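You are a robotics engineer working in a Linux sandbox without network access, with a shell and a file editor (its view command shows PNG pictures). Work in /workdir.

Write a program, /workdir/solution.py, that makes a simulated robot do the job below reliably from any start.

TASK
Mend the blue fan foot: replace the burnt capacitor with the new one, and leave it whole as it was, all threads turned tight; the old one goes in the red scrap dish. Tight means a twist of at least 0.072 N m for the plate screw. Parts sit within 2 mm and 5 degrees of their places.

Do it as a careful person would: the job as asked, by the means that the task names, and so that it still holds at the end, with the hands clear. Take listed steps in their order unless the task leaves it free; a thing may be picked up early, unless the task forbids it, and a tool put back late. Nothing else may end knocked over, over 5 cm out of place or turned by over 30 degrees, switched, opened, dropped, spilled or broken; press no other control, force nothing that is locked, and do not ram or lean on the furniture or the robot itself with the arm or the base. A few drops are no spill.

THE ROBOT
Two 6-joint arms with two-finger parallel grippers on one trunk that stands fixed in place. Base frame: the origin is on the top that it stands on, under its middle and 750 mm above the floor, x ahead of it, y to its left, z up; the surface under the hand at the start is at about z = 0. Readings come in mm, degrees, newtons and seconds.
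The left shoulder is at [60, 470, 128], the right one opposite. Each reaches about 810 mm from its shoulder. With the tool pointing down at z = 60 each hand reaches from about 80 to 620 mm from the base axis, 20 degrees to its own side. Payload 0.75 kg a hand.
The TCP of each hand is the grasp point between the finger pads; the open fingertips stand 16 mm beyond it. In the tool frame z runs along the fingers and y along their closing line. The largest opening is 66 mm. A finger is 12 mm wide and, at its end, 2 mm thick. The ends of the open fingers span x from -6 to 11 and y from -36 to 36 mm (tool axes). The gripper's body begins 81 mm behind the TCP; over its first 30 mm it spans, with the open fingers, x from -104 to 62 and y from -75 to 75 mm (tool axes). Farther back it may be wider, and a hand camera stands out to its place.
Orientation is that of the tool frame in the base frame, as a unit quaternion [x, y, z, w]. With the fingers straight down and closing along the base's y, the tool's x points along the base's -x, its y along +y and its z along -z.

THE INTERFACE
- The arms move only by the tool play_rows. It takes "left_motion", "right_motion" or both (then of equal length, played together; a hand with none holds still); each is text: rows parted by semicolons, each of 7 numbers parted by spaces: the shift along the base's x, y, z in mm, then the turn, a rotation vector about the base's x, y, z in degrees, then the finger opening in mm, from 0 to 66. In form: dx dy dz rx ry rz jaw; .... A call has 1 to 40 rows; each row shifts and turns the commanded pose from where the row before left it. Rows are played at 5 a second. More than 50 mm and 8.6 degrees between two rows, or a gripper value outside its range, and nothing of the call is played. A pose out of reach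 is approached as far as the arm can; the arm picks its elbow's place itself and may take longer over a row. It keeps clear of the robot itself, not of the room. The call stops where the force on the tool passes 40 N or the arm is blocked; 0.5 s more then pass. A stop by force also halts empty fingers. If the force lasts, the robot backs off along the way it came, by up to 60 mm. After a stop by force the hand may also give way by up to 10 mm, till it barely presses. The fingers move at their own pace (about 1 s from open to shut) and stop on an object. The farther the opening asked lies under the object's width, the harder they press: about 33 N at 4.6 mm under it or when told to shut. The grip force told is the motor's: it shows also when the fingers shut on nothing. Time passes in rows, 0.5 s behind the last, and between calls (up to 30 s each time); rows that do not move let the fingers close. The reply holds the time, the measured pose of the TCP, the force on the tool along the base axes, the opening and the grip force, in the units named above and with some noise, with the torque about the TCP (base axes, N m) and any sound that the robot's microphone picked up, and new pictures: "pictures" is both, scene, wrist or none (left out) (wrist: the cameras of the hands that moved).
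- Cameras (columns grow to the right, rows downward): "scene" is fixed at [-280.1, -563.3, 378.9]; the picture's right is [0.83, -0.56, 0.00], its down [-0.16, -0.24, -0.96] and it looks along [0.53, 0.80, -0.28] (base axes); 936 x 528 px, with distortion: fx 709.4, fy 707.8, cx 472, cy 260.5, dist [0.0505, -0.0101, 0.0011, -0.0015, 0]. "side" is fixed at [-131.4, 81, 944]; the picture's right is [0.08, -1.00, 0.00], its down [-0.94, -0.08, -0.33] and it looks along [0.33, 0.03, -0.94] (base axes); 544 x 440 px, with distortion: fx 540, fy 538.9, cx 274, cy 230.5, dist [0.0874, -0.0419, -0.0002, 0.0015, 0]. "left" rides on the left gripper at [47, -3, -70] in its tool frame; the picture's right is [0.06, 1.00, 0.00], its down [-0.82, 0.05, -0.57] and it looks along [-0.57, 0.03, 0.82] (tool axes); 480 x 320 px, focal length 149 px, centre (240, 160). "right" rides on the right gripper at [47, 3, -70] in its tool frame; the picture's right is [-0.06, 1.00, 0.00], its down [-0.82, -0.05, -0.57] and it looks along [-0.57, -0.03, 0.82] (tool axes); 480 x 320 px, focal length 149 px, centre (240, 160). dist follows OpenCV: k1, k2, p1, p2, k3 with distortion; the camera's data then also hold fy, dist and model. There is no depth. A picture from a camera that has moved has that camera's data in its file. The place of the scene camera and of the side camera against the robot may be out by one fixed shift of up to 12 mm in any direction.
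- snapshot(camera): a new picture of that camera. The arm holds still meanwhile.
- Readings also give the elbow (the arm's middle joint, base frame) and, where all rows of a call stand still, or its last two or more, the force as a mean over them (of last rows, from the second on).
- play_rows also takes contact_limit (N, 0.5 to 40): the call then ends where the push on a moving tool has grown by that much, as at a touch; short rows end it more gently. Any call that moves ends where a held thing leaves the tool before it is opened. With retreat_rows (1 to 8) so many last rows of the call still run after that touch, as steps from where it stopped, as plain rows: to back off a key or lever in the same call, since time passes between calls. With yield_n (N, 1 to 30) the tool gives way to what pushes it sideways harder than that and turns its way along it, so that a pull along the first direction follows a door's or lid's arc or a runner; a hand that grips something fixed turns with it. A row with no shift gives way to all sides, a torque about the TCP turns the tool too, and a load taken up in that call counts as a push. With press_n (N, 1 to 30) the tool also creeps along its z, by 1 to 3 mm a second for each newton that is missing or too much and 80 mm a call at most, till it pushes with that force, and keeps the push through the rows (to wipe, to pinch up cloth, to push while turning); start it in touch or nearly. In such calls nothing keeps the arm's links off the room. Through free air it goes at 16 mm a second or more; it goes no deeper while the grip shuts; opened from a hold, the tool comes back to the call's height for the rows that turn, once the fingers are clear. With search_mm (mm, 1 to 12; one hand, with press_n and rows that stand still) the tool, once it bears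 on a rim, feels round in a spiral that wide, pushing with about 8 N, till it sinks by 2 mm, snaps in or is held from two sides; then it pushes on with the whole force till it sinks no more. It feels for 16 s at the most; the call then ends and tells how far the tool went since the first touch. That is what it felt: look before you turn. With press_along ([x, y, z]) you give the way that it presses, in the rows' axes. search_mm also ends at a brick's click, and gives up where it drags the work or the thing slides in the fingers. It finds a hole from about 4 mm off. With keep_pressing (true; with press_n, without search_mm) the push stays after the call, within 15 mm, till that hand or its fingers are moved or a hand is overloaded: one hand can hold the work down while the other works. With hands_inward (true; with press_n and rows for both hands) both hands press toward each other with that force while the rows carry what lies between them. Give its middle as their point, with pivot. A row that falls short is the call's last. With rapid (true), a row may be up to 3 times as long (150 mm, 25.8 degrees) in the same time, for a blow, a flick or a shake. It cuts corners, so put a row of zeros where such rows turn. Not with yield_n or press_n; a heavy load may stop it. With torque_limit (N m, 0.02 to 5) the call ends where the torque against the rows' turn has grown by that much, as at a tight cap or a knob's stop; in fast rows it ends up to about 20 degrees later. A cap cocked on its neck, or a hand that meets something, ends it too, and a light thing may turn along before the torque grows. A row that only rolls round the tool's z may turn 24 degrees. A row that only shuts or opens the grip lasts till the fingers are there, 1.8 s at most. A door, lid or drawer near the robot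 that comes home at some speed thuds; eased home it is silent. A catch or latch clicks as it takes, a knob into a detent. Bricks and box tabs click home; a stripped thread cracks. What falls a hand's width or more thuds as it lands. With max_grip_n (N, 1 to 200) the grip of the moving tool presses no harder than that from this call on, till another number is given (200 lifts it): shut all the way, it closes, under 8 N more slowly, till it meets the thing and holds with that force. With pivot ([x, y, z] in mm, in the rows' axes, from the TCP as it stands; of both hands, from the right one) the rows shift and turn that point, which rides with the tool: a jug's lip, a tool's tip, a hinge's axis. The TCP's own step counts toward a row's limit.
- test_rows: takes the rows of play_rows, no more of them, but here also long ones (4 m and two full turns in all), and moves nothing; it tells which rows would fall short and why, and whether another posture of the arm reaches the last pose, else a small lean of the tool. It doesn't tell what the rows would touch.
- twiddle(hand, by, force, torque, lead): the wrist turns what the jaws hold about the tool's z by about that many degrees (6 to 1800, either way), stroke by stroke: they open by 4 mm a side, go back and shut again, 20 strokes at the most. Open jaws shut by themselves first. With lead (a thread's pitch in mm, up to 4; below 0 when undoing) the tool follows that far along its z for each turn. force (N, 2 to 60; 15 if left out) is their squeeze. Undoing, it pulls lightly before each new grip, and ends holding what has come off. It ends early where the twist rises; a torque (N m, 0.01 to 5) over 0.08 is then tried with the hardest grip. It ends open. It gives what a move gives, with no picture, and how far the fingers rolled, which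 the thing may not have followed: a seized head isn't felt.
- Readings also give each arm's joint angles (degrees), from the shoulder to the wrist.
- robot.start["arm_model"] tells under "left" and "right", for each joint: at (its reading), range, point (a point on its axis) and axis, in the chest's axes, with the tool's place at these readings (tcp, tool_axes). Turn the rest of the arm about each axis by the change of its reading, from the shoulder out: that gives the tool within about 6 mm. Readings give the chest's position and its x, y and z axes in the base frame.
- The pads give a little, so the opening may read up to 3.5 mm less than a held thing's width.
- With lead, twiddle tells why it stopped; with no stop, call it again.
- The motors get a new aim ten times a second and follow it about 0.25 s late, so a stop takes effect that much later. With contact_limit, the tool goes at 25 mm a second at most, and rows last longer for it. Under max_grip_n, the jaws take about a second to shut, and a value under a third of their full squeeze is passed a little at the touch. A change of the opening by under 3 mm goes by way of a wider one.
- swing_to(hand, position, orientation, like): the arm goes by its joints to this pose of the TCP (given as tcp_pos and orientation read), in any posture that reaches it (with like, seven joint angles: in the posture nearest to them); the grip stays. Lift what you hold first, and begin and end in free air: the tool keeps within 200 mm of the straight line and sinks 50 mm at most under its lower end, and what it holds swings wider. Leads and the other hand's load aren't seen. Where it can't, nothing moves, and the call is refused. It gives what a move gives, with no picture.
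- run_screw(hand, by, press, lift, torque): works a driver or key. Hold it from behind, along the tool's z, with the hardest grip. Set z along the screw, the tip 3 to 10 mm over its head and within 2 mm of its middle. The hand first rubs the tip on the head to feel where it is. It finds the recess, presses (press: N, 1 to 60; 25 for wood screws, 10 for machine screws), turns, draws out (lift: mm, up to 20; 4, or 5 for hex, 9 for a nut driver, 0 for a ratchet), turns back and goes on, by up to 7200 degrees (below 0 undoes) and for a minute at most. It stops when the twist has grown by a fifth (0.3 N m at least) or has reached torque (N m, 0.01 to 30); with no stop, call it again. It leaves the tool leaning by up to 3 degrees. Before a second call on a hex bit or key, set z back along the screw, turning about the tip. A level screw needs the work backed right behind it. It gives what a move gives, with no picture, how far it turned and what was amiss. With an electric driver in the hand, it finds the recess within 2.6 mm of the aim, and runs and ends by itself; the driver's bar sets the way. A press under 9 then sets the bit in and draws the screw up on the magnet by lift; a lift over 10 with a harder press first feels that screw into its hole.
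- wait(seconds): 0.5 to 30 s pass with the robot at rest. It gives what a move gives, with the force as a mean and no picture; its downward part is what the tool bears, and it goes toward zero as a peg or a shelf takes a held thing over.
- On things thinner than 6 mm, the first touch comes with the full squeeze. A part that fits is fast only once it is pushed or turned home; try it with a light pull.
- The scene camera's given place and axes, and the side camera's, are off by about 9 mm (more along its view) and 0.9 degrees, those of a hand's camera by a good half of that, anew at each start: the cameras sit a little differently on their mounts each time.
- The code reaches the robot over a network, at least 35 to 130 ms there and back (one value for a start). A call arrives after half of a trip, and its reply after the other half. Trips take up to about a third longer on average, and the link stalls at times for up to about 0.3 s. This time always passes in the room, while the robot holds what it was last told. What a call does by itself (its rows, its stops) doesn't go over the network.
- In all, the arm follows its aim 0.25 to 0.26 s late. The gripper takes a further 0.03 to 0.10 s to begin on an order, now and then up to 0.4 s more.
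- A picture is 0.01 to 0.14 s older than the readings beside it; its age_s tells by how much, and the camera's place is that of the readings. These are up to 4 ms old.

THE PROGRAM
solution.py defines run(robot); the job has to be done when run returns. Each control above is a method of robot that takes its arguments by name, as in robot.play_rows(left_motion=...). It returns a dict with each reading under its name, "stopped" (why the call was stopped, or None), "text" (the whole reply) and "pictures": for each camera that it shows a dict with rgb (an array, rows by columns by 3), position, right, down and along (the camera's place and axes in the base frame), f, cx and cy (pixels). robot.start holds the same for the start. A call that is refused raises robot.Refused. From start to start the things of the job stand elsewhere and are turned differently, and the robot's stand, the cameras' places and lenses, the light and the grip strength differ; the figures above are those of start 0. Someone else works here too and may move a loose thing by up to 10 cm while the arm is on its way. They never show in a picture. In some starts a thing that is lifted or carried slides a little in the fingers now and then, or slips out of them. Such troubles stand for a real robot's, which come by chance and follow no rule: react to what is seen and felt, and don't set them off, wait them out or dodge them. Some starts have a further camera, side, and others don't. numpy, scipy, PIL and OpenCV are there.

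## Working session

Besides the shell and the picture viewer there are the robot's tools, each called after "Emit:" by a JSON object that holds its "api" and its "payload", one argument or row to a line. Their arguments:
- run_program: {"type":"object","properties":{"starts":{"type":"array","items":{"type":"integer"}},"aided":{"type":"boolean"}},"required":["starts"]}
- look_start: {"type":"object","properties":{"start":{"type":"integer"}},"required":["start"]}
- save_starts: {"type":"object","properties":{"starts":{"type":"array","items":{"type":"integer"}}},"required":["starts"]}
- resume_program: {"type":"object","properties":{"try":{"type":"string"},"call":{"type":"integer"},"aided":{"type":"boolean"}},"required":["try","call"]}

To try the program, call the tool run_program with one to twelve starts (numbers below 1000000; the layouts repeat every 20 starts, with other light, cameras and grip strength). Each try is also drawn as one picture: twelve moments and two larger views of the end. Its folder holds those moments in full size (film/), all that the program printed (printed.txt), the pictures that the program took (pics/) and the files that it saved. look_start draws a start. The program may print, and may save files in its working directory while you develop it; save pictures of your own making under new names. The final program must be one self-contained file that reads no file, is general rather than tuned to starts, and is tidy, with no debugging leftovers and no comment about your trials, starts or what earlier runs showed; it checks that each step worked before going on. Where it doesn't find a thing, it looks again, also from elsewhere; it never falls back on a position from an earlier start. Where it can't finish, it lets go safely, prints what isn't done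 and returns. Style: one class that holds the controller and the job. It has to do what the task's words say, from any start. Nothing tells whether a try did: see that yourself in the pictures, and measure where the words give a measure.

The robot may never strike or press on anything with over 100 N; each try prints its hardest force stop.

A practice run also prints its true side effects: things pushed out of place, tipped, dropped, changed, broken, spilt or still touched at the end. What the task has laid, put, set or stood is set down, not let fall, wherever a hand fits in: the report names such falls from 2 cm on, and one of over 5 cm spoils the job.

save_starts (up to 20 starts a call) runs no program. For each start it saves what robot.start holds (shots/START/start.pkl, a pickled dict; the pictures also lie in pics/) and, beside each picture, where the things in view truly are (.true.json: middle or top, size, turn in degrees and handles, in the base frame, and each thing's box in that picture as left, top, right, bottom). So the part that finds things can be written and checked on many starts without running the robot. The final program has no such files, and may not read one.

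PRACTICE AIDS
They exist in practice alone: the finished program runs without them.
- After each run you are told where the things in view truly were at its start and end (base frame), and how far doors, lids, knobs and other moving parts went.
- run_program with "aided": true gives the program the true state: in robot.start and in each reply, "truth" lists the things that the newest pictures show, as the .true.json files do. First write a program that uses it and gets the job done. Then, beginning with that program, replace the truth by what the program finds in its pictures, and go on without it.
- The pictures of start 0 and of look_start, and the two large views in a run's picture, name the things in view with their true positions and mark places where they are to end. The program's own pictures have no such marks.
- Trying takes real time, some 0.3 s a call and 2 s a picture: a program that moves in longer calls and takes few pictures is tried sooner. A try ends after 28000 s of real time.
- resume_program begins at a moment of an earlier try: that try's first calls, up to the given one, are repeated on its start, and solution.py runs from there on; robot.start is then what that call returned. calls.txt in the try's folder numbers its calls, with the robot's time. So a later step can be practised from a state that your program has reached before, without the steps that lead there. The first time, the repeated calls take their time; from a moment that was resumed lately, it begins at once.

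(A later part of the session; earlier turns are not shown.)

```bash
cd /workdir; cat src/20_sight* src/30_setup* src/40_screws*
```

```text
    # ------------------------------------------------------------------ sight

    def picture(self, arm):
        """A picture of the hand's camera, with the fingers masked and the colours balanced."""
        shot = self.robot.snapshot(camera=arm.name)["pictures"][arm.name]
        rgb = shot["rgb"].astype(np.float32)
        view = SimpleNamespace(f=shot["f"], centre=np.array([shot["cx"], shot["cy"]]) - 0.5, opening=arm.opening,
                               light=rgb @ np.float32([0.299, 0.587, 0.114]), camera=self.pose(arm) @ arm.mount)
        fingers = np.zeros(view.light.shape, np.uint8)
        for side in (-1, 1):
            outline = project(view, arm.mount, (FINGER_OUTLINE + [0, arm.opening / 2, 0]) * [1, side, 1])
            cv2.fillPoly(fingers, [np.round(outline).astype(np.int32)], 1)
        view.free = np.pad(1 - cv2.dilate(fingers, np.ones((5, 5)))[3:-3, 3:-3], 3).astype(np.float32)
        core = cv2.erode(fingers, np.ones((9, 9))) > 0
        black = rgb[core & (view.light <= np.percentile(view.light[core], 70))].mean(0)
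        colours = cv2.blur(rgb, (3, 3))[(view.free > 0) & (rgb.max(2) < 248)]
        ranked = colours[np.argsort(colours.sum(1))]
        white = np.median(ranked[int(0.8 * len(ranked)):int(0.97 * len(ranked))], axis=0)
        view.colour = cv2.GaussianBlur(np.maximum((rgb - black) / np.maximum(white - black, 10) * 125 + 25, 0),
                                       (0, 0), 0.7)
        red, green, blue = cv2.split(view.colour)
        view.red = (red - green - abs(green - blue)) / (red + green + blue + 60)
        view.blue = np.clip(((blue - red) / (blue + red + 80) - 0.09) / 0.08, 0, 1) * view.free
        return view

    @staticmethod
    def finger_edges(opening):
        points, tangents = [], []
        counts = (20, 4, 30, 8, 10, 8) if opening > 40 else (20, 4, 30)
        for side in (-1, 1):
            for (first, last), count in zip(FINGER_EDGES, counts):
                margin = 0.25 if count == 4 else 0.1
                shares = np.linspace(margin, 1 - margin, count)[:, None]
                points.append((first + shares * (last - first) + [0, opening / 2, 0]) * [1, side, 1])
                tangents += [-side * (last - first) * [1, side, 1] / np.linalg.norm(last - first)] * count
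        return np.vstack(points), np.array(tangents)

    def fit_mount(self, arm, views):
        """How the camera sits on the hand, from the edges of the fingers; and the share of edges that agree."""
        grid = np.arange(-21, 21.1, 1.5)
        shifts = np.stack(np.meshgrid(grid, grid, grid), -1).reshape(-1, 3)
        shifts = shifts[np.linalg.norm(shifts @ arm.mount[:3, :3] / [3, 3, 6], axis=1) < 4.5]
        edges, score = [(view, *self.finger_edges(view.opening)) for view in views], 0
        for view, points, tangents in edges:
            normals = 3 * edge_pixels(view, arm.mount, points, tangents)[1]
            pixels, image = project(view, arm.mount, points - shifts[:, None]), np.log(view.light + 15)
            score = score + np.clip(sample(image, pixels + normals) - sample(image, pixels - normals), -0.5, 0.5).sum(1)
        x = np.r_[shifts[np.argmax(score)], 0, 0, 0]
        for reach in (6, 4, 3, 2, 2):
            seen = []
            for view, points, tangents in edges:
                pixels, normals = edge_pixels(view, nudge(arm.mount, x), points, tangents)
                found, slope = find_edges(view.light, pixels, normals, reach)
                seen.append(np.c_[points, found, normals][slope > 4])
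            points, found, normals = np.split(np.vstack(seen), [3, 5], axis=1)
            x, misses, _ = robust_step(
                lambda s: ((project(views[0], nudge(arm.mount, s), points) - found) * normals).sum(1) * 6 / reach,
                x, np.diag(np.array([4, 4, 6, 0.2, 0.2, 0.2]) ** -2.0))
        return nudge(arm.mount, x), np.sum(abs(misses) < 1.5) / sum(len(e[1]) for e in edges)

    @staticmethod
    def find_foot(view):
        """Search a whole picture for the blue rim; gives the camera's rough pose in the work frame."""
        cell, half = 3.0, 34
        x, y = np.mgrid[-half:half + 1, -half:half + 1] * cell
        kernels = {}
        for yaw in range(-16, 17, 4):
            local = abs(place(frame(turn=(0, 0, -yaw)), np.stack([x, y, 0 * x], -1))[..., :2]) - 50
            depth = np.linalg.norm(np.maximum(local, 0), axis=2) + np.minimum(local.max(2), 0) - 27.5
            ring, inside, outside = np.exp(-0.5 * (depth / 3) ** 2), abs(depth + 16) < 8, abs(depth - 18) < 7
            kernels[yaw] = np.float32(ring / ring.sum() - 0.5 * inside / inside.sum() - 0.5 * outside / outside.sum())
        x, y = np.mgrid[-30:420:cell, -330:380:cell]
        table, best = np.stack([x, y, np.full(x.shape, RIM_Z)], -1), (-np.inf, None)
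        for rise, roll, pitch in np.mgrid[-10:11:10, -9:10:3, -9:10:3].reshape(3, -1).T:
            camera = nudge(view.camera, np.array([0, 0, rise, roll, pitch, 0.0]))
            pixels = project(view, camera, table).astype(np.float32)
            plan = cv2.remap(view.blue, pixels[..., 0], pixels[..., 1], cv2.INTER_LINEAR)
            for yaw, kernel in kernels.items():
                _, score, _, (j, i) = cv2.minMaxLoc(cv2.matchTemplate(plan, kernel, cv2.TM_CCORR))
                if score > best[0]:
                    foot = frame(table[i + half, j + half] * [1, 1, 0], (0, 0, yaw))
                    best = score, np.linalg.inv(foot) @ camera
        return best[1]

    @staticmethod
    def fit_rim(view, camera, prior):
        """Fit the camera's pose to the rim. Gives the step to it, its information and the share of edges that agree."""
        outer, outward = rounded_square(80, 30, RIM_Z)
        tangents, middle, x = np.cross([0, 0, 1], outward), outer - 2.5 * outward, np.zeros(6)
        for reach in (14, 8, 4):
            guess, steps = nudge(camera, x), np.arange(-reach - 5, reach + 5.1, 0.5)
            blue = sample(view.blue, project(view, guess, middle[:, None] + steps[:, None] * outward[:, None]))
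            ridge = (blue[:, 8:-12] + blue[:, 12:-8] - blue[:, :-20] - blue[:, 20:]) / 2
            found, normals = edge_pixels(view, guess, middle + steps[10 + ridge.argmax(1), None] * outward, tangents)
            good = (ridge.max(1) > 0.25) & (sample(view.free, found) > 0.99)
            x = robust_step(lambda s: ((project(view, nudge(camera, s), middle) - found) * normals).sum(1)[good]
                            * 4 / reach, x, prior)[0]
        points, off_rim = np.vstack([outer, outer - 5 * outward]), np.vstack([outward, -outward])
        tangents, is_outer = np.vstack([tangents, tangents]), np.arange(len(points)) < len(outer)
        for reach in (2.5, 1.5, 1.5):
            guess = nudge(camera, x)
            pixels, normals = edge_pixels(view, guess, points, tangents)
            width = ((project(view, guess, points - 2.5 * off_rim) - pixels) * normals).sum(1, keepdims=True)
            normals *= np.sign(width)
            width = np.minimum(abs(width), 2.5)
            darker = sample(view.light, pixels + width * normals) < sample(view.light, pixels - 1.5 * normals)
            normals[darker & is_outer] *= -1
            found, slope = find_edges(view.light, pixels, normals, reach)
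            visible = sample(view.free, pixels) > 0.99
            good = visible & (slope > 3)
            weight = (np.clip(slope / 15, 0.3, 1) * np.clip(width[:, 0] / 2, 0.3, 1))[good] * 5 / reach
            x, misses, information = robust_step(
                lambda s: ((project(view, nudge(camera, s), points) - found) * normals).sum(1)[good] * weight, x, prior)
        return x, information, np.sum(abs(misses / weight) < 0.75) / max(visible.sum(), 120)

    @staticmethod
    def fit_bosses(view, camera, prior):
        """Like fit_rim, for the open foot: by the four screw bosses and the rim's outer edge."""
        bosses, spots, x = [], [], np.zeros(6)
        for boss in SCREWS + [0, 0, BOSS_Z]:
            spot, score = find_ring(view, boss, 8, 2.6, 6.8)
            if score > 0.4 and sample(view.free, project(view, camera, circle(6, spot))).min() > 0.5:
                bosses.append(boss)
                spots.append(project(view, camera, spot))
        if len(bosses) < 2:
            return x, prior, 0.0
        x = robust_step(lambda s: (project(view, nudge(camera, s), bosses) - spots).ravel() / 2, x, prior / 4)[0]
        points, outward = rounded_square(80, 30, RIM_Z)
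        points = np.vstack([points] + [circle(size, boss, 12) for boss in bosses for size in (2.6, 6.8)])
        tangents = np.cross([0, 0, 1], np.vstack([outward] + [circle(1, 0, 12)] * 2 * len(bosses)))
        for reach in (2.5, 1.5, 1.5):
            pixels, normals = edge_pixels(view, nudge(camera, x), points, tangents)
            found, slope = find_edges(view.colour, pixels, normals, reach)
            visible = sample(view.free, pixels) > 0.99
            good = visible & (slope > 3)
            weight = np.clip(slope / 15, 0.3, 1)[good] * 5 / reach
            x, misses, information = robust_step(
                lambda s: ((project(view, nudge(camera, s), points) - found) * normals).sum(1)[good] * weight, x, prior)
        return x, information, np.sum(abs(misses / weight) < 0.75) / max(visible.sum(), 120)

    def unsettle(self, shift=1.0, turn=0.6):
        """Note that the foot may have shifted and turned by about this much."""
        for arm in (self.left, self.right):
            swivel = np.zeros(9)
            swivel[0], swivel[6:] = 1, np.radians(np.cross(arm.axes[0], arm.points[0] + arm.offsets[6:]))
            arm.doubt += turn ** 2 * np.outer(swivel, swivel) + np.diag([0] * 6 + [shift, shift, 0]) ** 2

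    def look(self, arm):
        """Take a picture and correct the arm's offsets by the foot in it; view.agreed tells how well it fitted."""
        view = self.picture(arm)
        tool = self.pose(arm)
        arm.doubt += np.diag([0.02, 0.01, 0.01, 0.02, 0.02, 0.05, 0.3, 0.3, 0.05]) ** 2
        lever = np.eye(6)
        lever[:3, 3:] = np.radians(np.cross(np.eye(3), view.camera[:3, 3] - tool[:3, 3])).T
        slopes = lever @ np.c_[self.forward(arm, arm.joints + arm.offsets[:6])[1], np.eye(6)[:, :3]]
        expected = slopes @ arm.doubt @ slopes.T + np.diag(POSE_SCATTER ** 2)
        fit = self.fit_rim if self.plate is None else self.fit_bosses
        step, information, view.agreed = fit(view, view.camera, np.linalg.inv(expected + np.eye(6)))
        view.surprise = np.linalg.solve(lever, step)
        if view.agreed > 0.6:
            gain = arm.doubt @ slopes.T @ np.linalg.inv(expected + 6 * np.linalg.inv(information))
            arm.offsets += gain @ step
            arm.doubt -= gain @ slopes @ arm.doubt
            view.camera = self.pose(arm) @ arm.mount
        return view

    # ------------------------------------------------------------------ getting ready

    def park(self, arm):
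        """Draw the hand up and back to its own side."""
        shoulder = arm.points[1] + arm.offsets[6:]
        goal = upright((shoulder[0] + 130, shoulder[1] - 130 * arm.side, PARK_Z), -60 * arm.side)
        self.travel(arm, goal, heights=[PARK_Z])

    def use(self, arm):
        """Make room for this arm."""
        other = self.left if arm is self.right else self.right
        if other.command[1, 3] * other.side < 270 or other.command[2, 3] < 240:
            self.park(other)
        return arm

    def calibrate(self, arm, spot):
        """Learn how the camera sits on the hand, and where the foot is; spot is a first guess in the base frame."""
        yaw = -90 * arm.side
        for aside in (0, 60, -40, 120):
            arm.offsets, arm.doubt = np.zeros(9), np.diag(FIRST_DOUBT ** 2)
            x, y = spot[0], spot[1] + aside * arm.side
            self.move(arm, upright((x, y + 60 * arm.side, PARK_Z), yaw), 40, jaw=30)
            views = [self.picture(arm)]
            self.move(arm, upright((x, y, 200 if aside < 100 else PARK_Z), yaw), 40, jaw=66)
            arm.mount, agreed = self.fit_mount(arm, views + [self.picture(arm)])
            view = self.picture(arm)
            camera = self.find_foot(view)
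            step, _, found = self.fit_rim(view, camera, np.diag(np.array([10, 10, 10, 3, 3, 3]) ** -2.0))
            if agreed > 0.5 and found > 0.6:
                break
        else:
            raise RuntimeError(f"the {arm.name} camera doesn't find the fan foot")
        tool = nudge(camera, step) @ np.linalg.inv(arm.mount)
        arm.offsets[6:8] = gap(tool, self.pose(arm))[:2]
        for _ in range(3):
            slopes = np.c_[self.forward(arm, arm.joints + arm.offsets[:6])[1], np.eye(6)[:, :3]]
            expected = slopes @ arm.doubt @ slopes.T + np.diag([2, 2, 2, 0.5, 0.5, 0.5]) ** 2
            arm.offsets += arm.doubt @ slopes.T @ np.linalg.solve(expected, gap(tool, self.pose(arm)))
        for (x, y, z), turn in (((0, 20, 140), 0), ((0, 20, 130), 80), ((40, 40, 125), 0)):
            self.move(arm, upright((x, y * arm.side, z), yaw + turn * arm.side))
            self.look(arm)
        self.inspect(arm)

    def inspect(self, arm):
        """Look at the foot from above till its place is certain; gives the last view."""
        for x, y, z in ((0, 20, 120), (0, 15, 110), (20, 30, 140), (-20, 10, 150), (0, 20, 120)):
            self.travel(arm, upright((x, y * arm.side, z), -90 * arm.side), 66 if arm.load is None else 0)
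            view = self.look(arm)
            if view.agreed > 0.6 and np.linalg.norm(view.surprise[:3]) < 2.5:
                return view
            self.unsettle(3, 1)
        raise RuntimeError("the fan foot isn't seen in its place")

    def slide_tray(self, distance):
        """Shift the tray along its length by the rib of the screwed-on plate."""
        arm = self.use(self.left)
        self.unsettle()
        self.inspect(arm)
        require(self.grasp(arm, SEAT @ RIB_GRIP, 34, RIB_WIDTH), "the plate's rib can't be gripped")
        start, lead = self.pose(arm), np.sign(distance) * np.array([3.0, 8, 0])
        for share in np.linspace(0, 1, int(abs(distance) / 15) + 3)[1:]:
            goal = frame((0, share * distance, 0)) @ start
            self.move(arm, frame(lead) @ goal, 8, learn=False)
            lead = np.clip(lead + 0.7 * gap(goal, self.pose(arm))[:3], [-10, -16, -2], [10, 16, 2])
            if arm.opening < 6:
                break
        moved = gap(self.pose(arm), start)[:2]
        for each in (self.left, self.right):
            each.offsets[6:8] -= moved
        self.tray_shift += moved[1]
        self.move(arm, self.pose(arm), learn=False)
        self.set_jaw(arm, 34)
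        self.move(arm, raised(self.pose(arm), 25))
        self.unsettle(4, 2)
        self.inspect(arm)
        require(abs(moved[1] - distance) < 15, "the tray didn't go the whole way")

    def grasp(self, arm, grip, jaw, width):
        """Come down on a thing of this width and shut the fingers on it; False if they don't get it."""
        self.travel(arm, raised(grip, 35), jaw)
        self.move(arm, raised(grip, 14), 15)
        if not self.steer(arm, grip[:3, 3]):
            self.press(arm, min(4 - arm.force[2], 0))
        if self.pose(arm)[2, 3] < grip[2, 3] + 2.6:
            self.set_jaw(arm, 0)
            if abs(arm.opening + 0.5 - width) < 2:
                return True
        self.set_jaw(arm, jaw)
        self.move(arm, raised(grip, 35))
        return False

    def hold(self, arm, grip):
        """Note that the hand has taken a load; grip is the tool's pose in the load's frame."""
        arm.load = np.linalg.inv(grip)
        arm.origin, self.slip = self.pose(arm), None

    def see_load(self, arm, parts, give):
        """Find anew how the load sits between the fingers; give is how far it may have sunk or tipped."""
        view, pads = self.picture(arm), self.pose(arm) @ frame((PAD_X, 0, TIP - 4))
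        inside = np.linalg.inv(pads) @ self.held(arm)
        parts, spread = [place(inside, part) for part in parts], (3, 0.02, give, 0.02, 0.8 * give, 0.02)
        fits = [fit_body([view], pads @ frame((x, 0, z)), parts, spread, (3, 2, 1.5))
                for x, z in product((0, -3, 3), (0, -give, give))]
        found, agreed = fit_body([view], max(fits, key=lambda fit: fit[1])[0], parts, spread, (1.5, 1.5))
        dbg('#%d' % self.robot.n, 'load %.2f' % agreed, gap(np.linalg.inv(pads) @ found, np.eye(4)))
        if agreed > 0.56:
            arm.load = np.linalg.inv(self.pose(arm)) @ found @ inside

    def release(self, arm, push, jaw):
        """Take the push off a thing that has been set down, let go of it and rise."""
        self.press(arm, -push)
        arm.load = None
        self.set_jaw(arm, jaw)
        self.move(arm, raised(self.pose(arm), 30), 10, learn=False)

    def lower(self, arm, goal):
        """Bring the load down at a pose till it bears on something; gives the push."""
        self.carry(arm, raised(goal, 20), 15)
        self.steer(arm, raised(goal, 5)[:3, 3], 3)
        return self.touch_down(arm, raised(goal, -12)[:3, 3], 3)
    # ------------------------------------------------------------------ the screws, by hand

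    @staticmethod
    def roll_steps(arm, pivot, angles):
        """Steps that roll the hand to these angles about a pivot in its own frame; above zero tightens."""
        poses = [arm.command @ pivot @ frame(turn=(0, 0, angle)) @ np.linalg.inv(pivot) for angle in (0, *angles)]
        return [gap(*pair) for pair in zip(poses[1:], poses)]

    def pinch_screw(self, arm, screw, yaw, rise):
        """Take hold of a screw's head that stands this far out."""
        for aside in PECKS[:4]:
            self.unsettle()
            self.inspect(arm)
            grip = upright(screw + aside + [0, 0, arm.level + TIP + rise], yaw) @ frame((-PAD_X, 0, 0))
            if self.grasp(arm, grip, 26, HEAD_WIDTH):
                short = self.pose(arm)[2, 3] - grip[2, 3]
                arm.level += short if short > 0.7 else 0
                dbg('#%d' % self.robot.n, 'pinch', arm.name, '%.1f %.1f' % (short, arm.level), arm.force)
                return
            rise = max(rise - 1.5, -1)
        raise RuntimeError("a screw's head can't be gripped")

    def twirl(self, arm, strokes, rise):
        """Give the pinched head a round of strokes, with the fingertips just over the plate; False if it is lost."""
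        clear = self.pose(arm)[2, 3] - TIP - arm.level
        angles, jaws = zip(*strokes)
        steps = self.roll_steps(arm, frame((PAD_X - 0.8, 0, 0)), angles)
        scraping = clear < min(rise + 1, -0.2) and arm.force[2] > 3.5
        steps[1][2] += 1.5 if scraping else np.clip(0.5 * (rise - clear), -1, 0.5)
        return self.play(arm, list(zip(steps, jaws)), rapid=True) and abs(arm.opening - HEAD_WIDTH) < 1.5

    def spin_screw(self, screw, rounds):
        """Twirl a screw with the hand on its side. A head that is run home may twist out of the fingers."""
        arm, rounds = self.use(self.left if screw[1] > 0 else self.right), list(rounds)
        yaw = -20 * arm.side + (STROKE if rounds[0] in UNDO else -STROKE) / 2
        for _ in range(8):
            self.pinch_screw(arm, screw, yaw, rounds[0][1])
            while rounds and self.twirl(arm, *rounds[0]):
                rounds.pop(0)
            self.set_jaw(arm, 22 if arm.opening > 2 else 0)
            self.move(arm, raised(self.pose(arm), 30), learn=False)
            self.swing(arm, arm.joints)
            if rounds in ([], RUN_IN[-1:]):
                return
            arm.level -= 0.4
        raise RuntimeError("a screw keeps slipping out of the fingers")
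```

```bash
cd /workdir; cat src/50_plate* src/60_cap*; cat devwrap.py
```

```text
    # ------------------------------------------------------------------ the plate

    def feel_plate(self, arm):
        """The height, by the joints alone, at which the fingertips meet the plate beside its rib."""
        grip = SEAT @ RIB_GRIP
        self.travel(arm, raised(grip, 20), 34)
        self.move(arm, raised(grip, 7), 10)
        push = self.touch_down(arm, raised(grip, -9)[:3, 3], 3)
        level = self.forward(arm, arm.joints)[0][2, 3]
        self.release(arm, push, 34)
        dbg('#%d' % self.robot.n, 'level', level, self.plate_level, self.true('bottom'))
        return level

    def grip_plate(self, arm, pose):
        require(self.grasp(arm, pose @ RIB_GRIP, 34, RIB_WIDTH), "the plate's rib can't be gripped")
        self.hold(arm, RIB_GRIP)

    def free_plate(self, arm):
        """Lift the plate out of its seat and aside; False if the foot holds it back or comes along."""
        self.unsettle()
        self.inspect(arm)
        self.grip_plate(arm, SEAT)
        self.steer(arm, raised(self.held(arm), 12)[:3, 3], 3)
        self.shift(arm, (-18, 0, 2))
        view = self.picture(arm)
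        rim = sample(view.blue, project(view, view.camera, filled((70, 0, RIM_Z), (86, 40, RIM_Z), 1))).mean()
        dbg('#%d' % self.robot.n, 'rim', rim, self.held(arm)[:3, 3], arm.force, self.true('blue fan'))
        if rim < 0.18 or self.held(arm)[0, 3] > -7:
            self.shift(arm, (18, 0, -2))
            self.seat_plate(arm)
        return arm.load is not None

    def survey(self, arm, ends, height):
        """Pictures from above a stretch, taken from either side of it in turn."""
        views = []
        for index, spot in enumerate(np.linspace(*ends, int(np.linalg.norm(ends[1] - ends[0]) / 100) + 2)):
            above = upright((spot[0] + 30 * (-1) ** index, spot[1] + 15 * arm.side, height), -90 * arm.side)
            self.travel(arm, above, 66, (height, OVERHEAD_Z))
            views.append(self.picture(arm))
        return views

    def find_plate(self, arm, ends):
        """Search for the plate along a stretch, wider and from higher up if need be."""
        for height, margin in ((190, 30), (240, 110)):
            views = self.survey(arm, ends, height)
            spots = filled((*ends.min(0)[:2] - margin, 0), (*ends.max(0)[:2] + margin, 0), 20)[::2]
            fits = [fit_body(views, lying_plate(spot), PLATE[:2], (8, 8, 5, 4, 4, 4), NARROWING) for spot in spots]
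            pose, agreed = max(fits, key=lambda fit: fit[1])
            dbg('#%d' % self.robot.n, 'find plate %.2f' % agreed, gap(pose, np.eye(4)), self.true('bottom', 'blue fan'))
            if agreed > 0.5:
                return pose
        raise RuntimeError("the plate isn't found")

    def approach_plate(self, arm):
        """Bring the hand over the loose plate and see just where it lies; it may have fallen into its seat."""
        if self.slip is not None:
            self.plate = self.find_plate(arm, self.slip)
        for _ in range(3):
            self.travel(arm, self.plate @ frame((0, 20, 70)) @ RIB_GRIP, 66)
            pose, agreed = fit_body([self.picture(arm)], self.plate, PLATE[:2], (5, 5, 3, 2, 2, 3), NARROWING)
            dbg('#%d' % self.robot.n, 'plate %.2f' % agreed, gap(pose, np.eye(4)), self.true('bottom', 'blue fan'))
            self.plate = pose if agreed > 0.55 else self.find_plate(arm, np.tile(pose[:3, 3], (2, 1)))
            if agreed > 0.55:
                break
        if np.abs(self.plate[:2, 3]).max() < 3:
            self.plate = self.slip = None

    def pick_plate(self, arm):
        """Take the plate if it is off its seat, and lift it till its screws hang free."""
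        if arm.load is None and (self.plate is not None or self.slip is not None):
            self.approach_plate(arm)
            if self.plate is not None:
                self.grip_plate(arm, self.plate)
                self.steer(arm, raised(self.held(arm), 12)[:3, 3], 3)

    def carry_plate(self, arm, goal):
        """Bring the plate over a place, high enough for its screws to clear the rim."""
        self.shift(arm, (0, 0, CARRY_Z - self.held(arm)[2, 3]))
        self.see_load(arm, PLATE, 3)
        self.carry(arm, raised(goal, CARRY_Z - goal[2, 3]))
        self.see_load(arm, PLATE, 3)

    def seat_plate(self, arm):
        """Let the plate down into the rim. Swirling it drags the tip of each screw into its boss."""
        middle = SEAT[:3, 3]
        self.steer(arm, middle + [0, 0, 10], 2)
        self.steer(arm, middle + [0, 0, 6], 1.2)
        dbg('seat', self.held(arm)[:3, 3], self.true('plate s', 'blue f'))
        for radius in (2.5, 4.5):
            self.swirl(arm, middle, radius)
            dbg('seat', self.held(arm)[:3, 3], self.true('plate s', 'blue f'))
        push = self.touch_down(arm, middle - [0, 0, 8], 3)
        dbg('seat', self.held(arm)[:3, 3], self.true('plate s', 'blue f'))
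        self.swirl(arm, middle, 2.5)
        dbg('seat', self.held(arm)[:3, 3], self.true('plate s', 'blue f'))
        self.plate = None
        self.release(arm, push, 22)

    def take_plate_off(self):
        """Rest the plate across a corner of the tray, where its screws can hang down."""
        arm = self.use(self.left)
        if self.dish is None:
            self.find_dish(arm)
        self.pick_plate(arm)
        if arm.load is None and not self.free_plate(arm):
            for screw in SCREWS[::-1]:
                self.spin_screw(screw, UNDO[-2:])
            raise RuntimeError("a screw still held the plate")
        self.plate = frame((-97 * np.sign(self.dish[0, 3]), 232, 16))
        self.carry_plate(arm, self.plate)
        self.release(arm, self.lower(arm, self.plate), 22)

    def put_plate_back(self):
        arm = self.use(self.left)
        if arm.load is None and self.slip is None:
            self.unsettle()
            self.inspect(arm)
            self.move(arm, upright((0, 0, 90), -90), 10)
            self.look(arm)
        self.pick_plate(arm)
        if arm.load is None:
            self.grip_plate(arm, raised(SEAT, 2))
        else:
            self.carry_plate(arm, SEAT)
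        self.seat_plate(arm)
        require(self.feel_plate(arm) < self.plate_level + 1.2, "the plate stands proud of its seat")


    # ------------------------------------------------------------------ the capacitors

    def see_capacitor(self, view, near, reach):
        """The likeliest pose within reach of the new capacitor, darker and cooler than the ground; and its score."""
        red, green, blue = cv2.split(np.log(view.colour + 10))
        cool = blue - 0.3 * red - 0.9 * green
        grey = view.free * (abs(blue - red - 0.13) < 0.22) * (abs(green - red - 0.03) < 0.1) * (green < 4.75)
        grey *= 1 - cover(view, FOOT)
        if self.plate is not None:
            grey *= 1 - cover(view, place(self.plate, PLATE[0]))
        if self.holder is not None:
            grey *= 1 - cover(view, np.vstack([circle(19, self.holder + [0, 0, z]) for z in (25, 130)]))
        layers, local, best = cv2.merge([cool, cool ** 2, grey]), grid(reach + 25, 1.5), (None, 0.0)
        for yaw in range(0, 180, 9):
            middle = frame((*near[:2], 0), (0, 0, yaw))
            places, toward = place(middle, local), place(np.linalg.inv(middle), view.camera[:3, 3]) - local
            places[..., 2] += MAT_Z * (2 * abs(places[..., :2]) < TRAY).all(2)
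            ground, top = top_view(view, cool, places), top_view(view, layers, places + [0, 0, CAPACITOR[2]])
            mean, square, share = cv2.split(cv2.blur(top, (7, 23)))
            sides = mean - np.array([
                np.where(sign * toward[..., axis] > CAPACITOR[axis] / 2,
                         *(np.roll(cv2.blur(plan, strip), -sign * out, axis) for plan in (ground, top[..., 0])))
                for axis, strip, out in ((0, (9, 3), 14), (1, (3, 23), 7)) for sign in (-1, 1)])
            score = (sides.min(0) + sides.mean(0)) / (2 * np.sqrt(abs(square - mean ** 2)) + 0.03)
            score *= (share > 0.85) & (sides.min(0) > 0.01) & (abs(places[..., 0] - 30) < 147)
            score *= np.linalg.norm(local, axis=2) < reach
            _, peak, _, (j, i) = cv2.minMaxLoc(score)
            if peak > best[1]:
                best = frame(places[i, j] + [0, 0, CAPACITOR[2] / 2], (0, 0, yaw)), peak
        return best

    def plan_grip(self, pose, goals):
        """The arm, grip, width and goal that move a capacitor from its pose to one of the goals with most room."""
        def room(arm, tool, jaw):
            postures = [self.joints_for(arm, raised(tool, height)) for height in (0, 70)]
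            if any(joints is None or abs(joints[2] - 82) > 57 or abs(joints[5]) > 168 for joints in postures):
                return -np.inf
            return min(self.clearance(arm, postures[0], jaw), self.clearance(arm, postures[1], 66), 12,
                       postures[1][2] / 4)
        best = 0, None
        for rise, tilt, turn in product((3, 7), (0, -15, 15, -30, 30, -45, 45), (0, 180, 90, 270)):
            grip = frame((0, 0, rise), (0, 0, turn)) @ frame(turn=(0, 180 + tilt, 0)) @ frame((-PAD_X, 0, 2 - TIP))
            width = CAPACITOR[0] if turn % 180 else CAPACITOR[1]
            merit = 14 - abs(tilt) / 12 - width / 7 - rise / 2
            for arm, goal in product((self.left, self.right), goals):
                if merit + 12 > best[0]:
                    least = min(room(arm, pose @ grip, width + 15), room(arm, goal @ grip, width + 11))
                    if least > 1 and merit + least > best[0]:
                        best = merit + least, (arm, grip, width, goal)
        require(best[1], "no hand gets at the capacitor")
        return best[1]

    def find_dish(self, arm):
        for x, y in ((0, 150), (30, 215), (90, 90), (-40, 90), (60, 280)):
            self.travel(arm, upright((x, y, 250), -90), arm.jaw if arm.load is not None else 66)
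            view = self.picture(arm)
            for pose, *sizes in patches(view, view.red > 0.06, 24):
                if np.abs(np.subtract(sizes, DISH)).max() < 15:
                    self.dish = pose
                    return
        raise RuntimeError("the red dish isn't found")

    def pull_old_capacitor(self, arm, helper):
        """Pull the burnt capacitor with one hand while the other holds the foot down."""
        self.unsettle()
        self.inspect(arm)
        grip = frame((0, 0, 38.5), (-30, 0, 0)) @ upright((0, 0, 0), -90) @ frame((-PAD_X, 0, -10))
        self.move(arm, frame((0, 200, 120)) @ grip, jaw=34)
        self.inspect(helper)
        wall = frame((-77.5, -45, 42), (25, 0, 0)) @ upright((0, 0, 0), 90) @ frame((-PAD_X, 0, 0))
        self.move(helper, raised(wall, 43), jaw=30)
        self.move(helper, raised(wall, 5), 10, learn=False)
        self.set_jaw(helper, 0)
        require(helper.opening > 2, "the foot can't be held down")
        require(self.grasp(arm, grip, 34, CAPACITOR[1]), "the burnt capacitor can't be gripped")
        self.hold(arm, np.linalg.inv(SOCKET) @ grip)
        self.move(arm, raised(self.pose(arm), 24), 3, learn=False)
        self.carry(arm, raised(SOCKET, 50), 15)
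        self.set_jaw(helper, 30)
        self.move(helper, raised(wall, 60), learn=False)
        self.park(helper)

    def scrap_old_capacitor(self):
        arm = self.use(self.left)
        if arm.load is None:
            self.pull_old_capacitor(arm, self.right)
        for _ in range(3):
            goal = frame(np.r_[self.dish[:2, 3], DISH_Z + CAPACITOR[2] / 2] - SOCKET[:3, 3]) @ SOCKET
            self.carry(arm, raised(goal, 57))
            view = self.picture(arm)
            floor = project(view, view.camera, circle(24, np.r_[goal[:2, 3], DISH_Z]))
            visible = sample(view.free * (1 - cover(view, place(self.held(arm), 1.2 * BLOCK[0]))), floor) > 0.5
            dbg('#%d' % self.robot.n, 'dish', visible.sum(), np.mean(sample(view.red, floor[visible]) > 0.04))
            if np.mean(sample(view.red, floor[visible]) > 0.04) > 0.8:
                self.release(arm, self.lower(arm, goal), 28)
                return
            self.find_dish(arm)
        raise RuntimeError("the red dish doesn't stay in one place")

    def spot_capacitor(self, arm, near, trust=0.0):
        """Fit the new capacitor close to a pose, or None. With trust, its outline there suffices: its top may gleam."""
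        view = self.picture(arm)
        pose, score = max(self.see_capacitor(view, near[:3, 3], 30), (near, trust), key=lambda found: found[1])
        dbg('#%d' % self.robot.n, 'spot %.1f' % score, pose is not None and gap(pose, np.eye(4)))
        if score < 2.2:
            return None
        pose = min((pose, pose @ frame(turn=(0, 0, 180))), key=lambda p: abs(gap(p, near)[5]))
        pose, agreed = fit_body([view], pose, BLOCK, (2, 2, 0.5, 0.1, 0.1, 5), (2.5, 1.5, 1.5))
        dbg('     fit %.2f' % agreed, gap(pose, np.eye(4)), self.true('new cap'))
        return pose if agreed * score > 1.5 else None

    def scout_capacitor(self, arm, x, y):
        """Look for the new capacitor round a place, then from straight above what seems to be it; None if it isn't."""
        self.travel(self.use(arm), upright((x, y, OVERHEAD_Z if abs(y) > 100 else 170), -90 * arm.side), 66)
        pose, score = self.see_capacitor(self.picture(arm), (x, y), 150)
        dbg('#%d' % self.robot.n, 'scout %.1f' % score, pose is not None and gap(pose, np.eye(4)))
        for height in (150, OVERHEAD_Z) if score > 1.4 else ():
            above = upright((*pose[:2, 3], height), -90 * arm.side) @ frame((-40, 0, 0))
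            joints = self.joints_for(arm, above)
            if joints is not None and self.clearance(arm, joints, 66) > 12:
                self.travel(arm, above)
                return self.spot_capacitor(arm, pose)
        return self.spot_capacitor(arm, pose) if score > 2.2 else None

    def pick_capacitor(self):
        """Search the table for the new capacitor and pick it up."""
        for scout, x, y in 2 * ((self.left, 40, 130), (self.left, 110, 30), (self.right, 10, -150),
                                (self.right, 100, -60), (self.right, -20, -240), (self.left, 60, 230)):
            pose = self.scout_capacitor(scout, x, y)
            if pose is None:
                continue
            for height in (70, 35):
                arm, grip, width, self.socket = self.plan_grip(pose, [SOCKET, SOCKET @ frame(turn=(0, 0, 180))])
                dbg('plan', arm.name, width, Rotation.from_matrix((grip @ frame(turn=(0, 180, 0)))[:3, :3]).as_euler('ZYX', degrees=True))
                self.travel(self.use(arm), raised(pose @ grip, height), 66)
                seen = self.spot_capacitor(arm, pose, trust=2.7)
                pose = pose if seen is None else seen
            if seen is not None and self.grasp(arm, pose @ grip, width + 15, width):
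                self.hold(arm, grip)
                self.move(arm, raised(self.pose(arm), 70), 15)
                return
        raise RuntimeError("the new capacitor isn't found")

    def plug_in(self, arm, point):
        """Push the capacitor down at a point and let go once it has snapped in; False if it doesn't."""
        self.sounds = ""
        self.steer(arm, point + [0, 0, 13])
        push = self.touch_down(arm, point - [0, 0, 7]) + 7
        self.press(arm, 7)
        dbg('peck', push, self.held(arm)[:3, 3], self.true('new cap', 'blue fan'), self.sounds)
        if "snap" in self.sounds:
            self.release(arm, push, arm.opening + 12)
        else:
            self.press(arm, -push)
        return arm.load is None

    def fit_new_capacitor(self):
        if self.left.load is None and self.right.load is None:
            self.pick_capacitor()
        arm, goal = self.right if self.left.load is None else self.left, self.socket
        self.travel(arm, raised(goal, 55) @ np.linalg.inv(arm.load))
        self.unsettle()
        self.inspect(arm)
        self.see_load(arm, BLOCK, 0.15)
        self.travel(arm, raised(goal, 50) @ np.linalg.inv(arm.load))
        self.look(arm)
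        self.carry(arm, raised(goal, 25), 15)
        for aside in sorted(product((0, 3, -3), (0, 3, -3), [0]), key=np.linalg.norm):
            if self.plug_in(arm, goal[:3, 3] + aside):
                return
        self.carry(arm, raised(goal, 25), 10, learn=False)
        self.empty_hand(arm)
        raise RuntimeError("the new capacitor doesn't snap into its socket")

# ---- development wrapper
import pickle, copy, time, os, traceback
def dbg(*a):
    with open('dbg.txt','a') as f: print(*a,file=f)
np.set_printoptions(precision=2, suppress=True, linewidth=200, floatmode='fixed')
class Proxy:
    def __init__(s, robot):
        s.r=robot; s.start=robot.start; s.Refused=robot.Refused; s.log=[robot.start]; s.job=None; s.n=0; s.truth=robot.start.get('truth',[])
    def __getattr__(s, name):
        f=getattr(s.r,name)
        def call(**k):
            if s.job is not None: s.log[-1]['state']=s.job.state()
            rep=f(**k); s.n+=1
            rec=dict(rep); rec['call']=(name,k); rec['n']=s.n; s.log.append(rec)
            if rep.get('truth'): s.truth=rep['truth']
            ex=[l for l in rep['text'].split('\n') if not l.startswith(('left_','right_','chest','t:','left joints','right joints','taken','stops so far'))]
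            if ex: dbg('  !',s.n,name,ex)
            return rep
        return call
class Dev(FanFootRepair):
    def __init__(s, robot, resume=None):
        p=Proxy(robot); super().__init__(p); p.job=s
        if resume:
            for name,n in resume:
                L=pickle.load(open(f'/workdir/runs/{name}/log.pkl','rb')); r=[r for r in L if r.get('n')==n][0]
                if abs([q['t'] for q in L if 't' in q and q.get('n',0)<=n][-1]-robot.start['t'])<3: break
            old=pickle.loads(r['state'])
            for k in ('left','right'): getattr(s,k).__dict__.update(old.pop(k).__dict__)
            s.__dict__.update(old); p.n=n; p.log[0]['n']=n
            if r is not L[-1]:
                prev=pickle.loads([q for q in L if q.get('n')==n-1][0]['state'])
                for k in ('left','right'): getattr(s,k).command=prev[k].command; getattr(s,k).jaw=prev[k].jaw
    def state(s): return pickle.dumps({k:v for k,v in s.__dict__.items() if k not in('robot','reply')})
    def save(s):
        s.robot.log[-1]['state']=s.state(); pickle.dump(s.robot.log,open('log.pkl','wb'))
    def show(s,arm,tag=''):
        P=s.pose(arm)
        dbg('#%d'%s.robot.n,tag,'t',s.reply['t'],P[:3,3],Rotation.from_matrix((P@frame(turn=(0,180,0)))[:3,:3]).as_euler('zxy',degrees=True),'F',arm.force,'Mz',arm.moment[2],'o',arm.opening)
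    def true(s,*n): return ' | '.join('%s %d %d %d y%d t%d'%(t['name'][:7],*t['centre'],t.get('yaw') or 0,t.get('tilt') or 0) for t in s.robot.truth if any(k in t['name'] for k in n) and 'centre' in t)
    def snap(s,a,*n): s.robot.snapshot(camera=a if isinstance(a,str) else a.name); n and dbg('   ',s.true(*n))
    def look(s,arm,*a,**k):
        v=super().look(arm,*a,**k); dbg('#%d'%s.robot.n,'look',arm.name,'%.2f'%v.agreed,v.surprise); return v
    def move(s,arm,goal,*a,**k):
        r=super().move(arm,goal,*a,**k)
        with open('moves.txt','a') as f: print('#%d'%s.robot.n,arm.name,goal[:3,3],gap(s.pose(arm),goal),arm.lead[:3],arm.force,file=f)
        return r
def run(robot):
    d=Dev(robot,globals().get('RESUME'))
    try: main(d)
    finally: d.save()
```

```bash
cd /workdir; cp -r src src_044; cat sh.sh; cat tmp/dr2.py; ./sh.sh 044_start390 "tighten|FAIL|DONE 1[3-9]|DONE 2|^\[|  !" 170 | tail -60; cat runs/044_start390/printed.txt | head -30
```

```text
#!/bin/bash
# sh.sh run_start pattern : compact dbg
grep -E "$2" runs/$1/dbg.txt | sed -E 's/plate s ([0-9-]+ [0-9-]+ [0-9]+) y[0-9-]+ /s \1/g; s/blue fa /F /g; s/ +/ /g' | cut -c1-${3:-200}
from lib import *
import sys,re
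for run in sys.argv[1:]:
    L=pickle.load(open(f'runs/{run}/log.pkl','rb')); j=FanFootRepair(Fake(L[0])); last=None; print('==',run); k=0
    for r in L[1:]:
        if 't' not in r or 'state' not in r: continue
        st=pickle.loads(r['state']); a=st['right']
        if st.get('stage',0)<14 or a.load is None: continue
        T=[t for t in r['truth'] if 'driver' in t['name']]; F=[t for t in r['truth'] if 'blue fan' in t['name']]
        if not T or not F: continue
        W=np.linalg.inv(frame((*F[0]['centre'][:2],0),(0,0,F[0]['yaw']+90)))
        c=place(np.linalg.inv(j.pose(a))@W,T[0]['centre']); k+=1
        if last is None or abs(c[2]-last[2])>1.3 or k%60==0:
            print(r['n'],'%.0f'%r['t'],'z%.0f'%j.pose(a)[2,3],c.round(1),'t',T[0]['tilt'],a.force.round(0),'M%.2f'%a.moment[2],a.opening,r['right_gripper_force']); last=c
    del L
#98 DONE 2 spin_screw 204.4 bottom 185 -43 55 y-90 t0 | new cap 176 -253 21 y84 t0 | s 130 12 47t0 | s 240 12 47t0 | s 130 -98 52t0 | s 240 -98 47t0 | F 185 -43 30 y-90 t
 ! 136 play_rows ['stopped in row 20 (left hand): the held thing left the tool; the commanded pose is now the measured one']
 ! 244 play_rows ['heard: pop']
 ! 312 play_rows ['heard: snap']
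 ! 442 play_rows ['stopped in row 40 (right hand): the held thing left the tool; the commanded pose is now the measured one']
 ! 464 play_rows ['stopped in row 40 (right hand): the held thing left the tool; the commanded pose is now the measured one']
#468 DONE 13 spin_screw 1153.5 bottom 186 -48 55 y-89 t0 | new cap 186 -47 32 y90 t0 | s 130 7 47t0 | s 240 8 47t0 | s 131 -103 47t0 | s 241 -102 47t0 | burnt c 226 103 2
#526 tighten [ 55.00 -55.00] [ 0.07 -0.21 52.04] [-0.62 -1.66 50.89] True 100
#530 DONE 14 tighten 1224.9 bottom 186 -48 55 y-90 t0 | new cap 186 -47 32 y90 t0 | s 130 7 47t0 | s 240 8 47t0 | s 131 -103 47t0 | s 241 -102 47t0 | burnt c 226 103 25 y
#552 tighten [-55.00 55.00] [ 0.38 -0.22 52.23] [ 0.30 -0.75 51.30] True 19
#556 DONE 15 tighten 1254.0 bottom 186 -48 55 y-90 t0 | new cap 186 -47 32 y90 t0 | s 130 7 47t0 | s 240 8 47t0 | s 131 -103 47t0 | s 241 -102 47t0 | burnt c 225 103 25 y
#606 tighten [55.00 55.00] [-0.43 -0.72 49.26] [-1.06 -0.77 49.13] False 179
#650 tighten [55.00 55.00] [-0.62 -0.30 49.16] [ 0.40 -0.62 48.24] True 59
#654 DONE 16 tighten 1352.4 bottom 186 -48 55 y-90 t0 | new cap 186 -47 32 y90 t0 | s 131 8 47t0 | s 241 8 47t0 | s 131 -102 47t0 | s 241 -102 47t0 | burnt c 226 103 25 y
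#708 tighten [-55.00 -55.00] [-0.12 0.09 47.59] [-1.58 1.38 45.81] False 179
#767 tighten [-55.00 -55.00] [-1.17 0.53 47.44] [-2.10 -0.00 45.11] True 149
#771 DONE 17 tighten 1467.7 bottom 187 -49 54 y-89 t0 | new cap 187 -48 32 y90 t0 | s 132 7 47t0 | s 242 8 47t0 | s 133 -103 47t0 | s 243 -102 47t0 | burnt c 226 103 25 y
[ 75.65 -205.24 83.00] 0.5993627905845642 [ 4.75 -4.14 138.01]
 ! 792 play_rows ['stopped in row 9 (right hand): the force on the tool passed its limit at 43 N (the readings are from after the stop); the commanded pose is now the mea
#792 FAIL 18 require:44 < play:425 < <genexpr>:453 < follow:453 < move:464 < move:1437 < carry:468 < return_driver:1269 < empty_hand:1328 < put_driver_back:1334 RuntimeEr
[ 75.15 -205.74 83.00] 0.6342199444770813 [ -4.82 -2.25 138.01]
 ! 820 play_rows ['stopped in row 7 (right hand): the force on the tool passed its limit at 49 N (the readings are from after the stop); the commanded pose is now the mea
#820 FAIL 18 require:44 < play:425 < <genexpr>:453 < follow:453 < move:464 < move:1437 < carry:468 < return_driver:1269 < empty_hand:1328 < put_driver_back:1334 RuntimeEr
[ 75.15 -204.74 83.00] 0.6341261863708496 [ 5.26 -5.30 138.01]
 ! 846 play_rows ['stopped in row 7 (right hand): the force on the tool passed its limit at 48 N (the readings are from after the stop); the commanded pose is now the mea
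#846 FAIL 18 require:44 < play:425 < <genexpr>:453 < follow:453 < move:464 < move:1437 < carry:468 < return_driver:1269 < empty_hand:1328 < put_driver_back:1334 RuntimeEr
[ 75.65 -204.74 83.00] 0.6182461977005005 [ 6.55 -4.94 138.01]
 ! 872 play_rows ['stopped in row 7 (right hand): the force on the tool passed its limit at 49 N (the readings are from after the stop); the commanded pose is now the mea
#872 FAIL 18 require:44 < play:425 < <genexpr>:453 < follow:453 < move:464 < move:1437 < carry:468 < return_driver:1269 < empty_hand:1328 < put_driver_back:1334 RuntimeEr
[ 75.15 -205.24 83.00] 0.5861358046531677 [ -4.66 -7.22 138.01]
#914 FAIL 18 find_driver:1228 < put_driver_back:1335 RuntimeError: the screwdriver isn't found
#915 DONE 19 empty_hand 1642.1 bottom 188 -48 54 y-89 t0 | new cap 188 -47 32 y91 t0 | s 133 7 47t0 | s 243 8 47t0 | s 134 -103 47t0 | s 244 -102 47t0 | burnt c 226 103 2
#915 DONE 20 empty_hand 1642.1 bottom 188 -48 54 y-89 t0 | new cap 188 -47 32 y91 t0 | s 133 7 47t0 | s 243 8 47t0 | s 134 -103 47t0 | s 244 -102 47t0 | burnt c 226 103 2
#941 DONE 21 return_tray 1684.1 bottom 187 27 54 y-90 t0 | new cap 187 28 32 y90 t0 | s 133 84 47t0 | s 243 83 47t0 | s 132 -26 47t0 | s 242 -27 47t0 | burnt c 228 172 25
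#942 DONE 22 park 1689.2 bottom 187 27 54 y-90 t0 | new cap 187 28 32 y90 t0 | s 133 84 47t0 | s 243 83 47t0 | s 132 -26 47t0 | s 242 -27 47t0 | burnt c 228 172 25 y-91 t
#943 DONE 23 park 1691.1 bottom 187 27 54 y-90 t0 | new cap 187 28 32 y90 t0 | s 133 84 47t0 | s 243 83 47t0 | s 132 -26 47t0 | s 242 -27 47t0 | burnt c 228 172 25 y-91 t
Trouble with putting the screwdriver back: stopped in row 9 (right hand): the force on the tool passed its limit at 43 N (the readings are from after the stop); the commanded pose is now the measured one.
Trouble with putting the screwdriver back: stopped in row 7 (right hand): the force on the tool passed its limit at 49 N (the readings are from after the stop); the commanded pose is now the measured one.
Trouble with putting the screwdriver back: stopped in row 7 (right hand): the force on the tool passed its limit at 48 N (the readings are from after the stop); the commanded pose is now the measured one.
Trouble with putting the screwdriver back: stopped in row 7 (right hand): the force on the tool passed its limit at 49 N (the readings are from after the stop); the commanded pose is now the measured one.
Trouble with putting the screwdriver back: the screwdriver isn't found.
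Not done: putting the screwdriver back
```

```bash
cd /workdir; ./py tmp/dr2.py 044_start390 | tail -60; cat tmp/wr2.py; ./py tmp/wr2.py 044 | tail -80
```

```text
== 044_start390
478 1172 z148 [ 2.40  7.60 36.00] t 87 [1.00 2.00 4.00] M0.02 27.7 26.4
540 1238 z191 [ 0.90  4.00 35.80] t 87 [1.00 5.00 2.00] M0.06 27.7 26.0
557 1256 z215 [-0.60  3.90 33.50] t 87 [-4.00 -6.00 -4.00] M-0.02 26.8 26.0
601 1296 z187 [ 2.30  2.70 33.20] t 87 [-2.00 -2.00 -0.00] M0.01 26.8 25.4
655 1355 z219 [ 1.40  1.80 29.80] t 89 [-0.00  0.00 -2.00] M0.04 25.5 26.4
663 1363 z195 [ 0.70  2.80 29.40] t 89 [-0.00  2.00  0.00] M-0.03 25.5 25.5
724 1426 z190 [ 2.00  2.70 29.10] t 88 [0.00 2.00 0.00] M-0.03 25.5 25.8
785 1486 z218 [ 1.90  4.60 28.70] t 90 [ 1.00  0.00 -0.00] M0.08 25.5 26.3
792 1495 z211 [ 5.60  4.40 25.50] t 86 [-0.00 -0.00  0.00] M0.06 25.5 25.9
850 1563 z235 [ 6.40  5.40 25.40] t 82 [-2.00 -2.00 -2.00] M-0.07 25.5 26.2
from lib import *
import sys,re
for run in sorted(sum([glob.glob('runs/%s*'%a) for a in sys.argv[1:]],[])):
    D=open(run+'/dbg.txt').read(); M=re.findall(r'#(\d+) tighten \[(.*?)\].*(True|False) (\S+)',D)
    if not M: continue
    L={r.get('n'):r for r in pickle.load(open(f'{run}/log.pkl','rb'))}; out=[]
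    for n,xy,ok,roll in M:
        n=int(n); xy=np.array(xy.split(),float); m=n
        while len(L[m]['call'][1]['right_motion'].split(';'))!=5 or abs(float(L[m]['call'][1]['right_motion'].split()[5]))>2: m-=1
        def scr(r):
            F=[t for t in r['truth'] if 'blue fan' in t['name']][0]['centre'][:2]
            S=[t for t in r['truth'] if t['name']=='plate screw' and np.linalg.norm(np.subtract(t['centre'][:2],F)-xy)<20]
            return S[0]['yaw'] if S else np.nan
        Y=np.array([scr(L[k]) for k in range(m-8,n+8) if 'truth' in L[k] and 't' in L[k] and any('blue fan' in t['name'] for t in L[k]['truth'])]); Y=Y[~np.isnan(Y)]
        T=[L[k]['right_moment'][2] for k in range(m+1,n+1)]
        fz=max(t['centre'][2] for k in range(n,n+5) for t in L[k].get('truth',[]) if 'blue fan' in t['name'])
        out.append('%s r%s s%d %.2f/%.2f%s'%(ok[0],roll,-wrap(np.diff(Y)).sum(),np.mean(T[:2]),np.mean(T[-6:]),' LIFT' if fz>30 else ''))
    print(run[5:],' | '.join(out)); del L
044_start384 T r59 s16 0.06/0.20 | T r99 s24 0.06/0.25 | T r139 s60 0.02/0.22 | T r44 s18 0.03/0.23
044_start386 T r160 s9 0.05/0.19 | F r180 s128 0.04/0.05 | F r179 s90 0.02/0.03 | F r180 s53 0.04/0.03 | F r179 s0 0.05/0.05 | F r180 s0 0.04/0.03 | F r179 s0 0.07/0.07 | T r79 s36 0.04/0.20 | F r178 s69 0.02/0.10 | F r178 s0 0.07/0.04 | F r179 s2 0.06/0.17 | F r178 s0 0.03/0.06 | T r98 s10 0.03/0.22 | T r113 s7 0.04/0.28
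044_start387 T r24 s1 0.03/0.20 | T r130 s111 0.04/0.20 | T r10 s0 0.14/0.19 | T r15 s2 0.09/0.23
044_start388 T r75 s3 0.01/0.19 | T r135 s6 0.04/0.26 | T r59 s7 0.01/0.22 | T r70 s3 0.04/0.20
044_start389 T r79 s77 0.06/0.20 | T r130 s46 0.03/0.22 | T r24 s12 0.04/0.21 | T r30 s12 0.03/0.20
044_start390 T r100 s20 0.04/0.21 | T r19 s6 0.03/0.20 | F r179 s48 0.06/0.04 | T r59 s13 0.04/0.20 | F r179 s1 0.06/0.06 | T r149 s25 0.10/0.27
044_start391 T r25 s11 0.07/0.20 | T r94 s20 0.00/0.22 | T r54 s12 0.06/0.19 | T r49 s35 0.05/0.20
044_start394 T r19 s3 0.03/0.20 | T r49 s5 0.03/0.20 | T r140 s118 0.06/0.21 | T r109 s4 0.08/0.20
044_start396 T r44 s9 0.01/0.22 | T r140 s66 0.03/0.23 | T r49 s19 0.07/0.21 | T r75 s14 0.03/0.26
044_start399 T r45 s10 0.04/0.21 | T r40 s9 0.01/0.20 | T r50 s16 0.04/0.20 | T r59 s11 0.06/0.21
044_start403 T r40 s10 0.01/0.20 | T r109 s0 0.00/0.19 | F r179 s4 0.02/0.04 | T r155 s27 0.02/0.25 | F r179 s0 0.08/0.06 | F r179 s0 0.03/0.06 | F r179 s0 0.07/0.06 | F r179 s0 0.04/0.04 | F r179 s0 0.06/0.03 | F r179 s0 0.06/0.06 | T r39 s2 0.07/0.20
```

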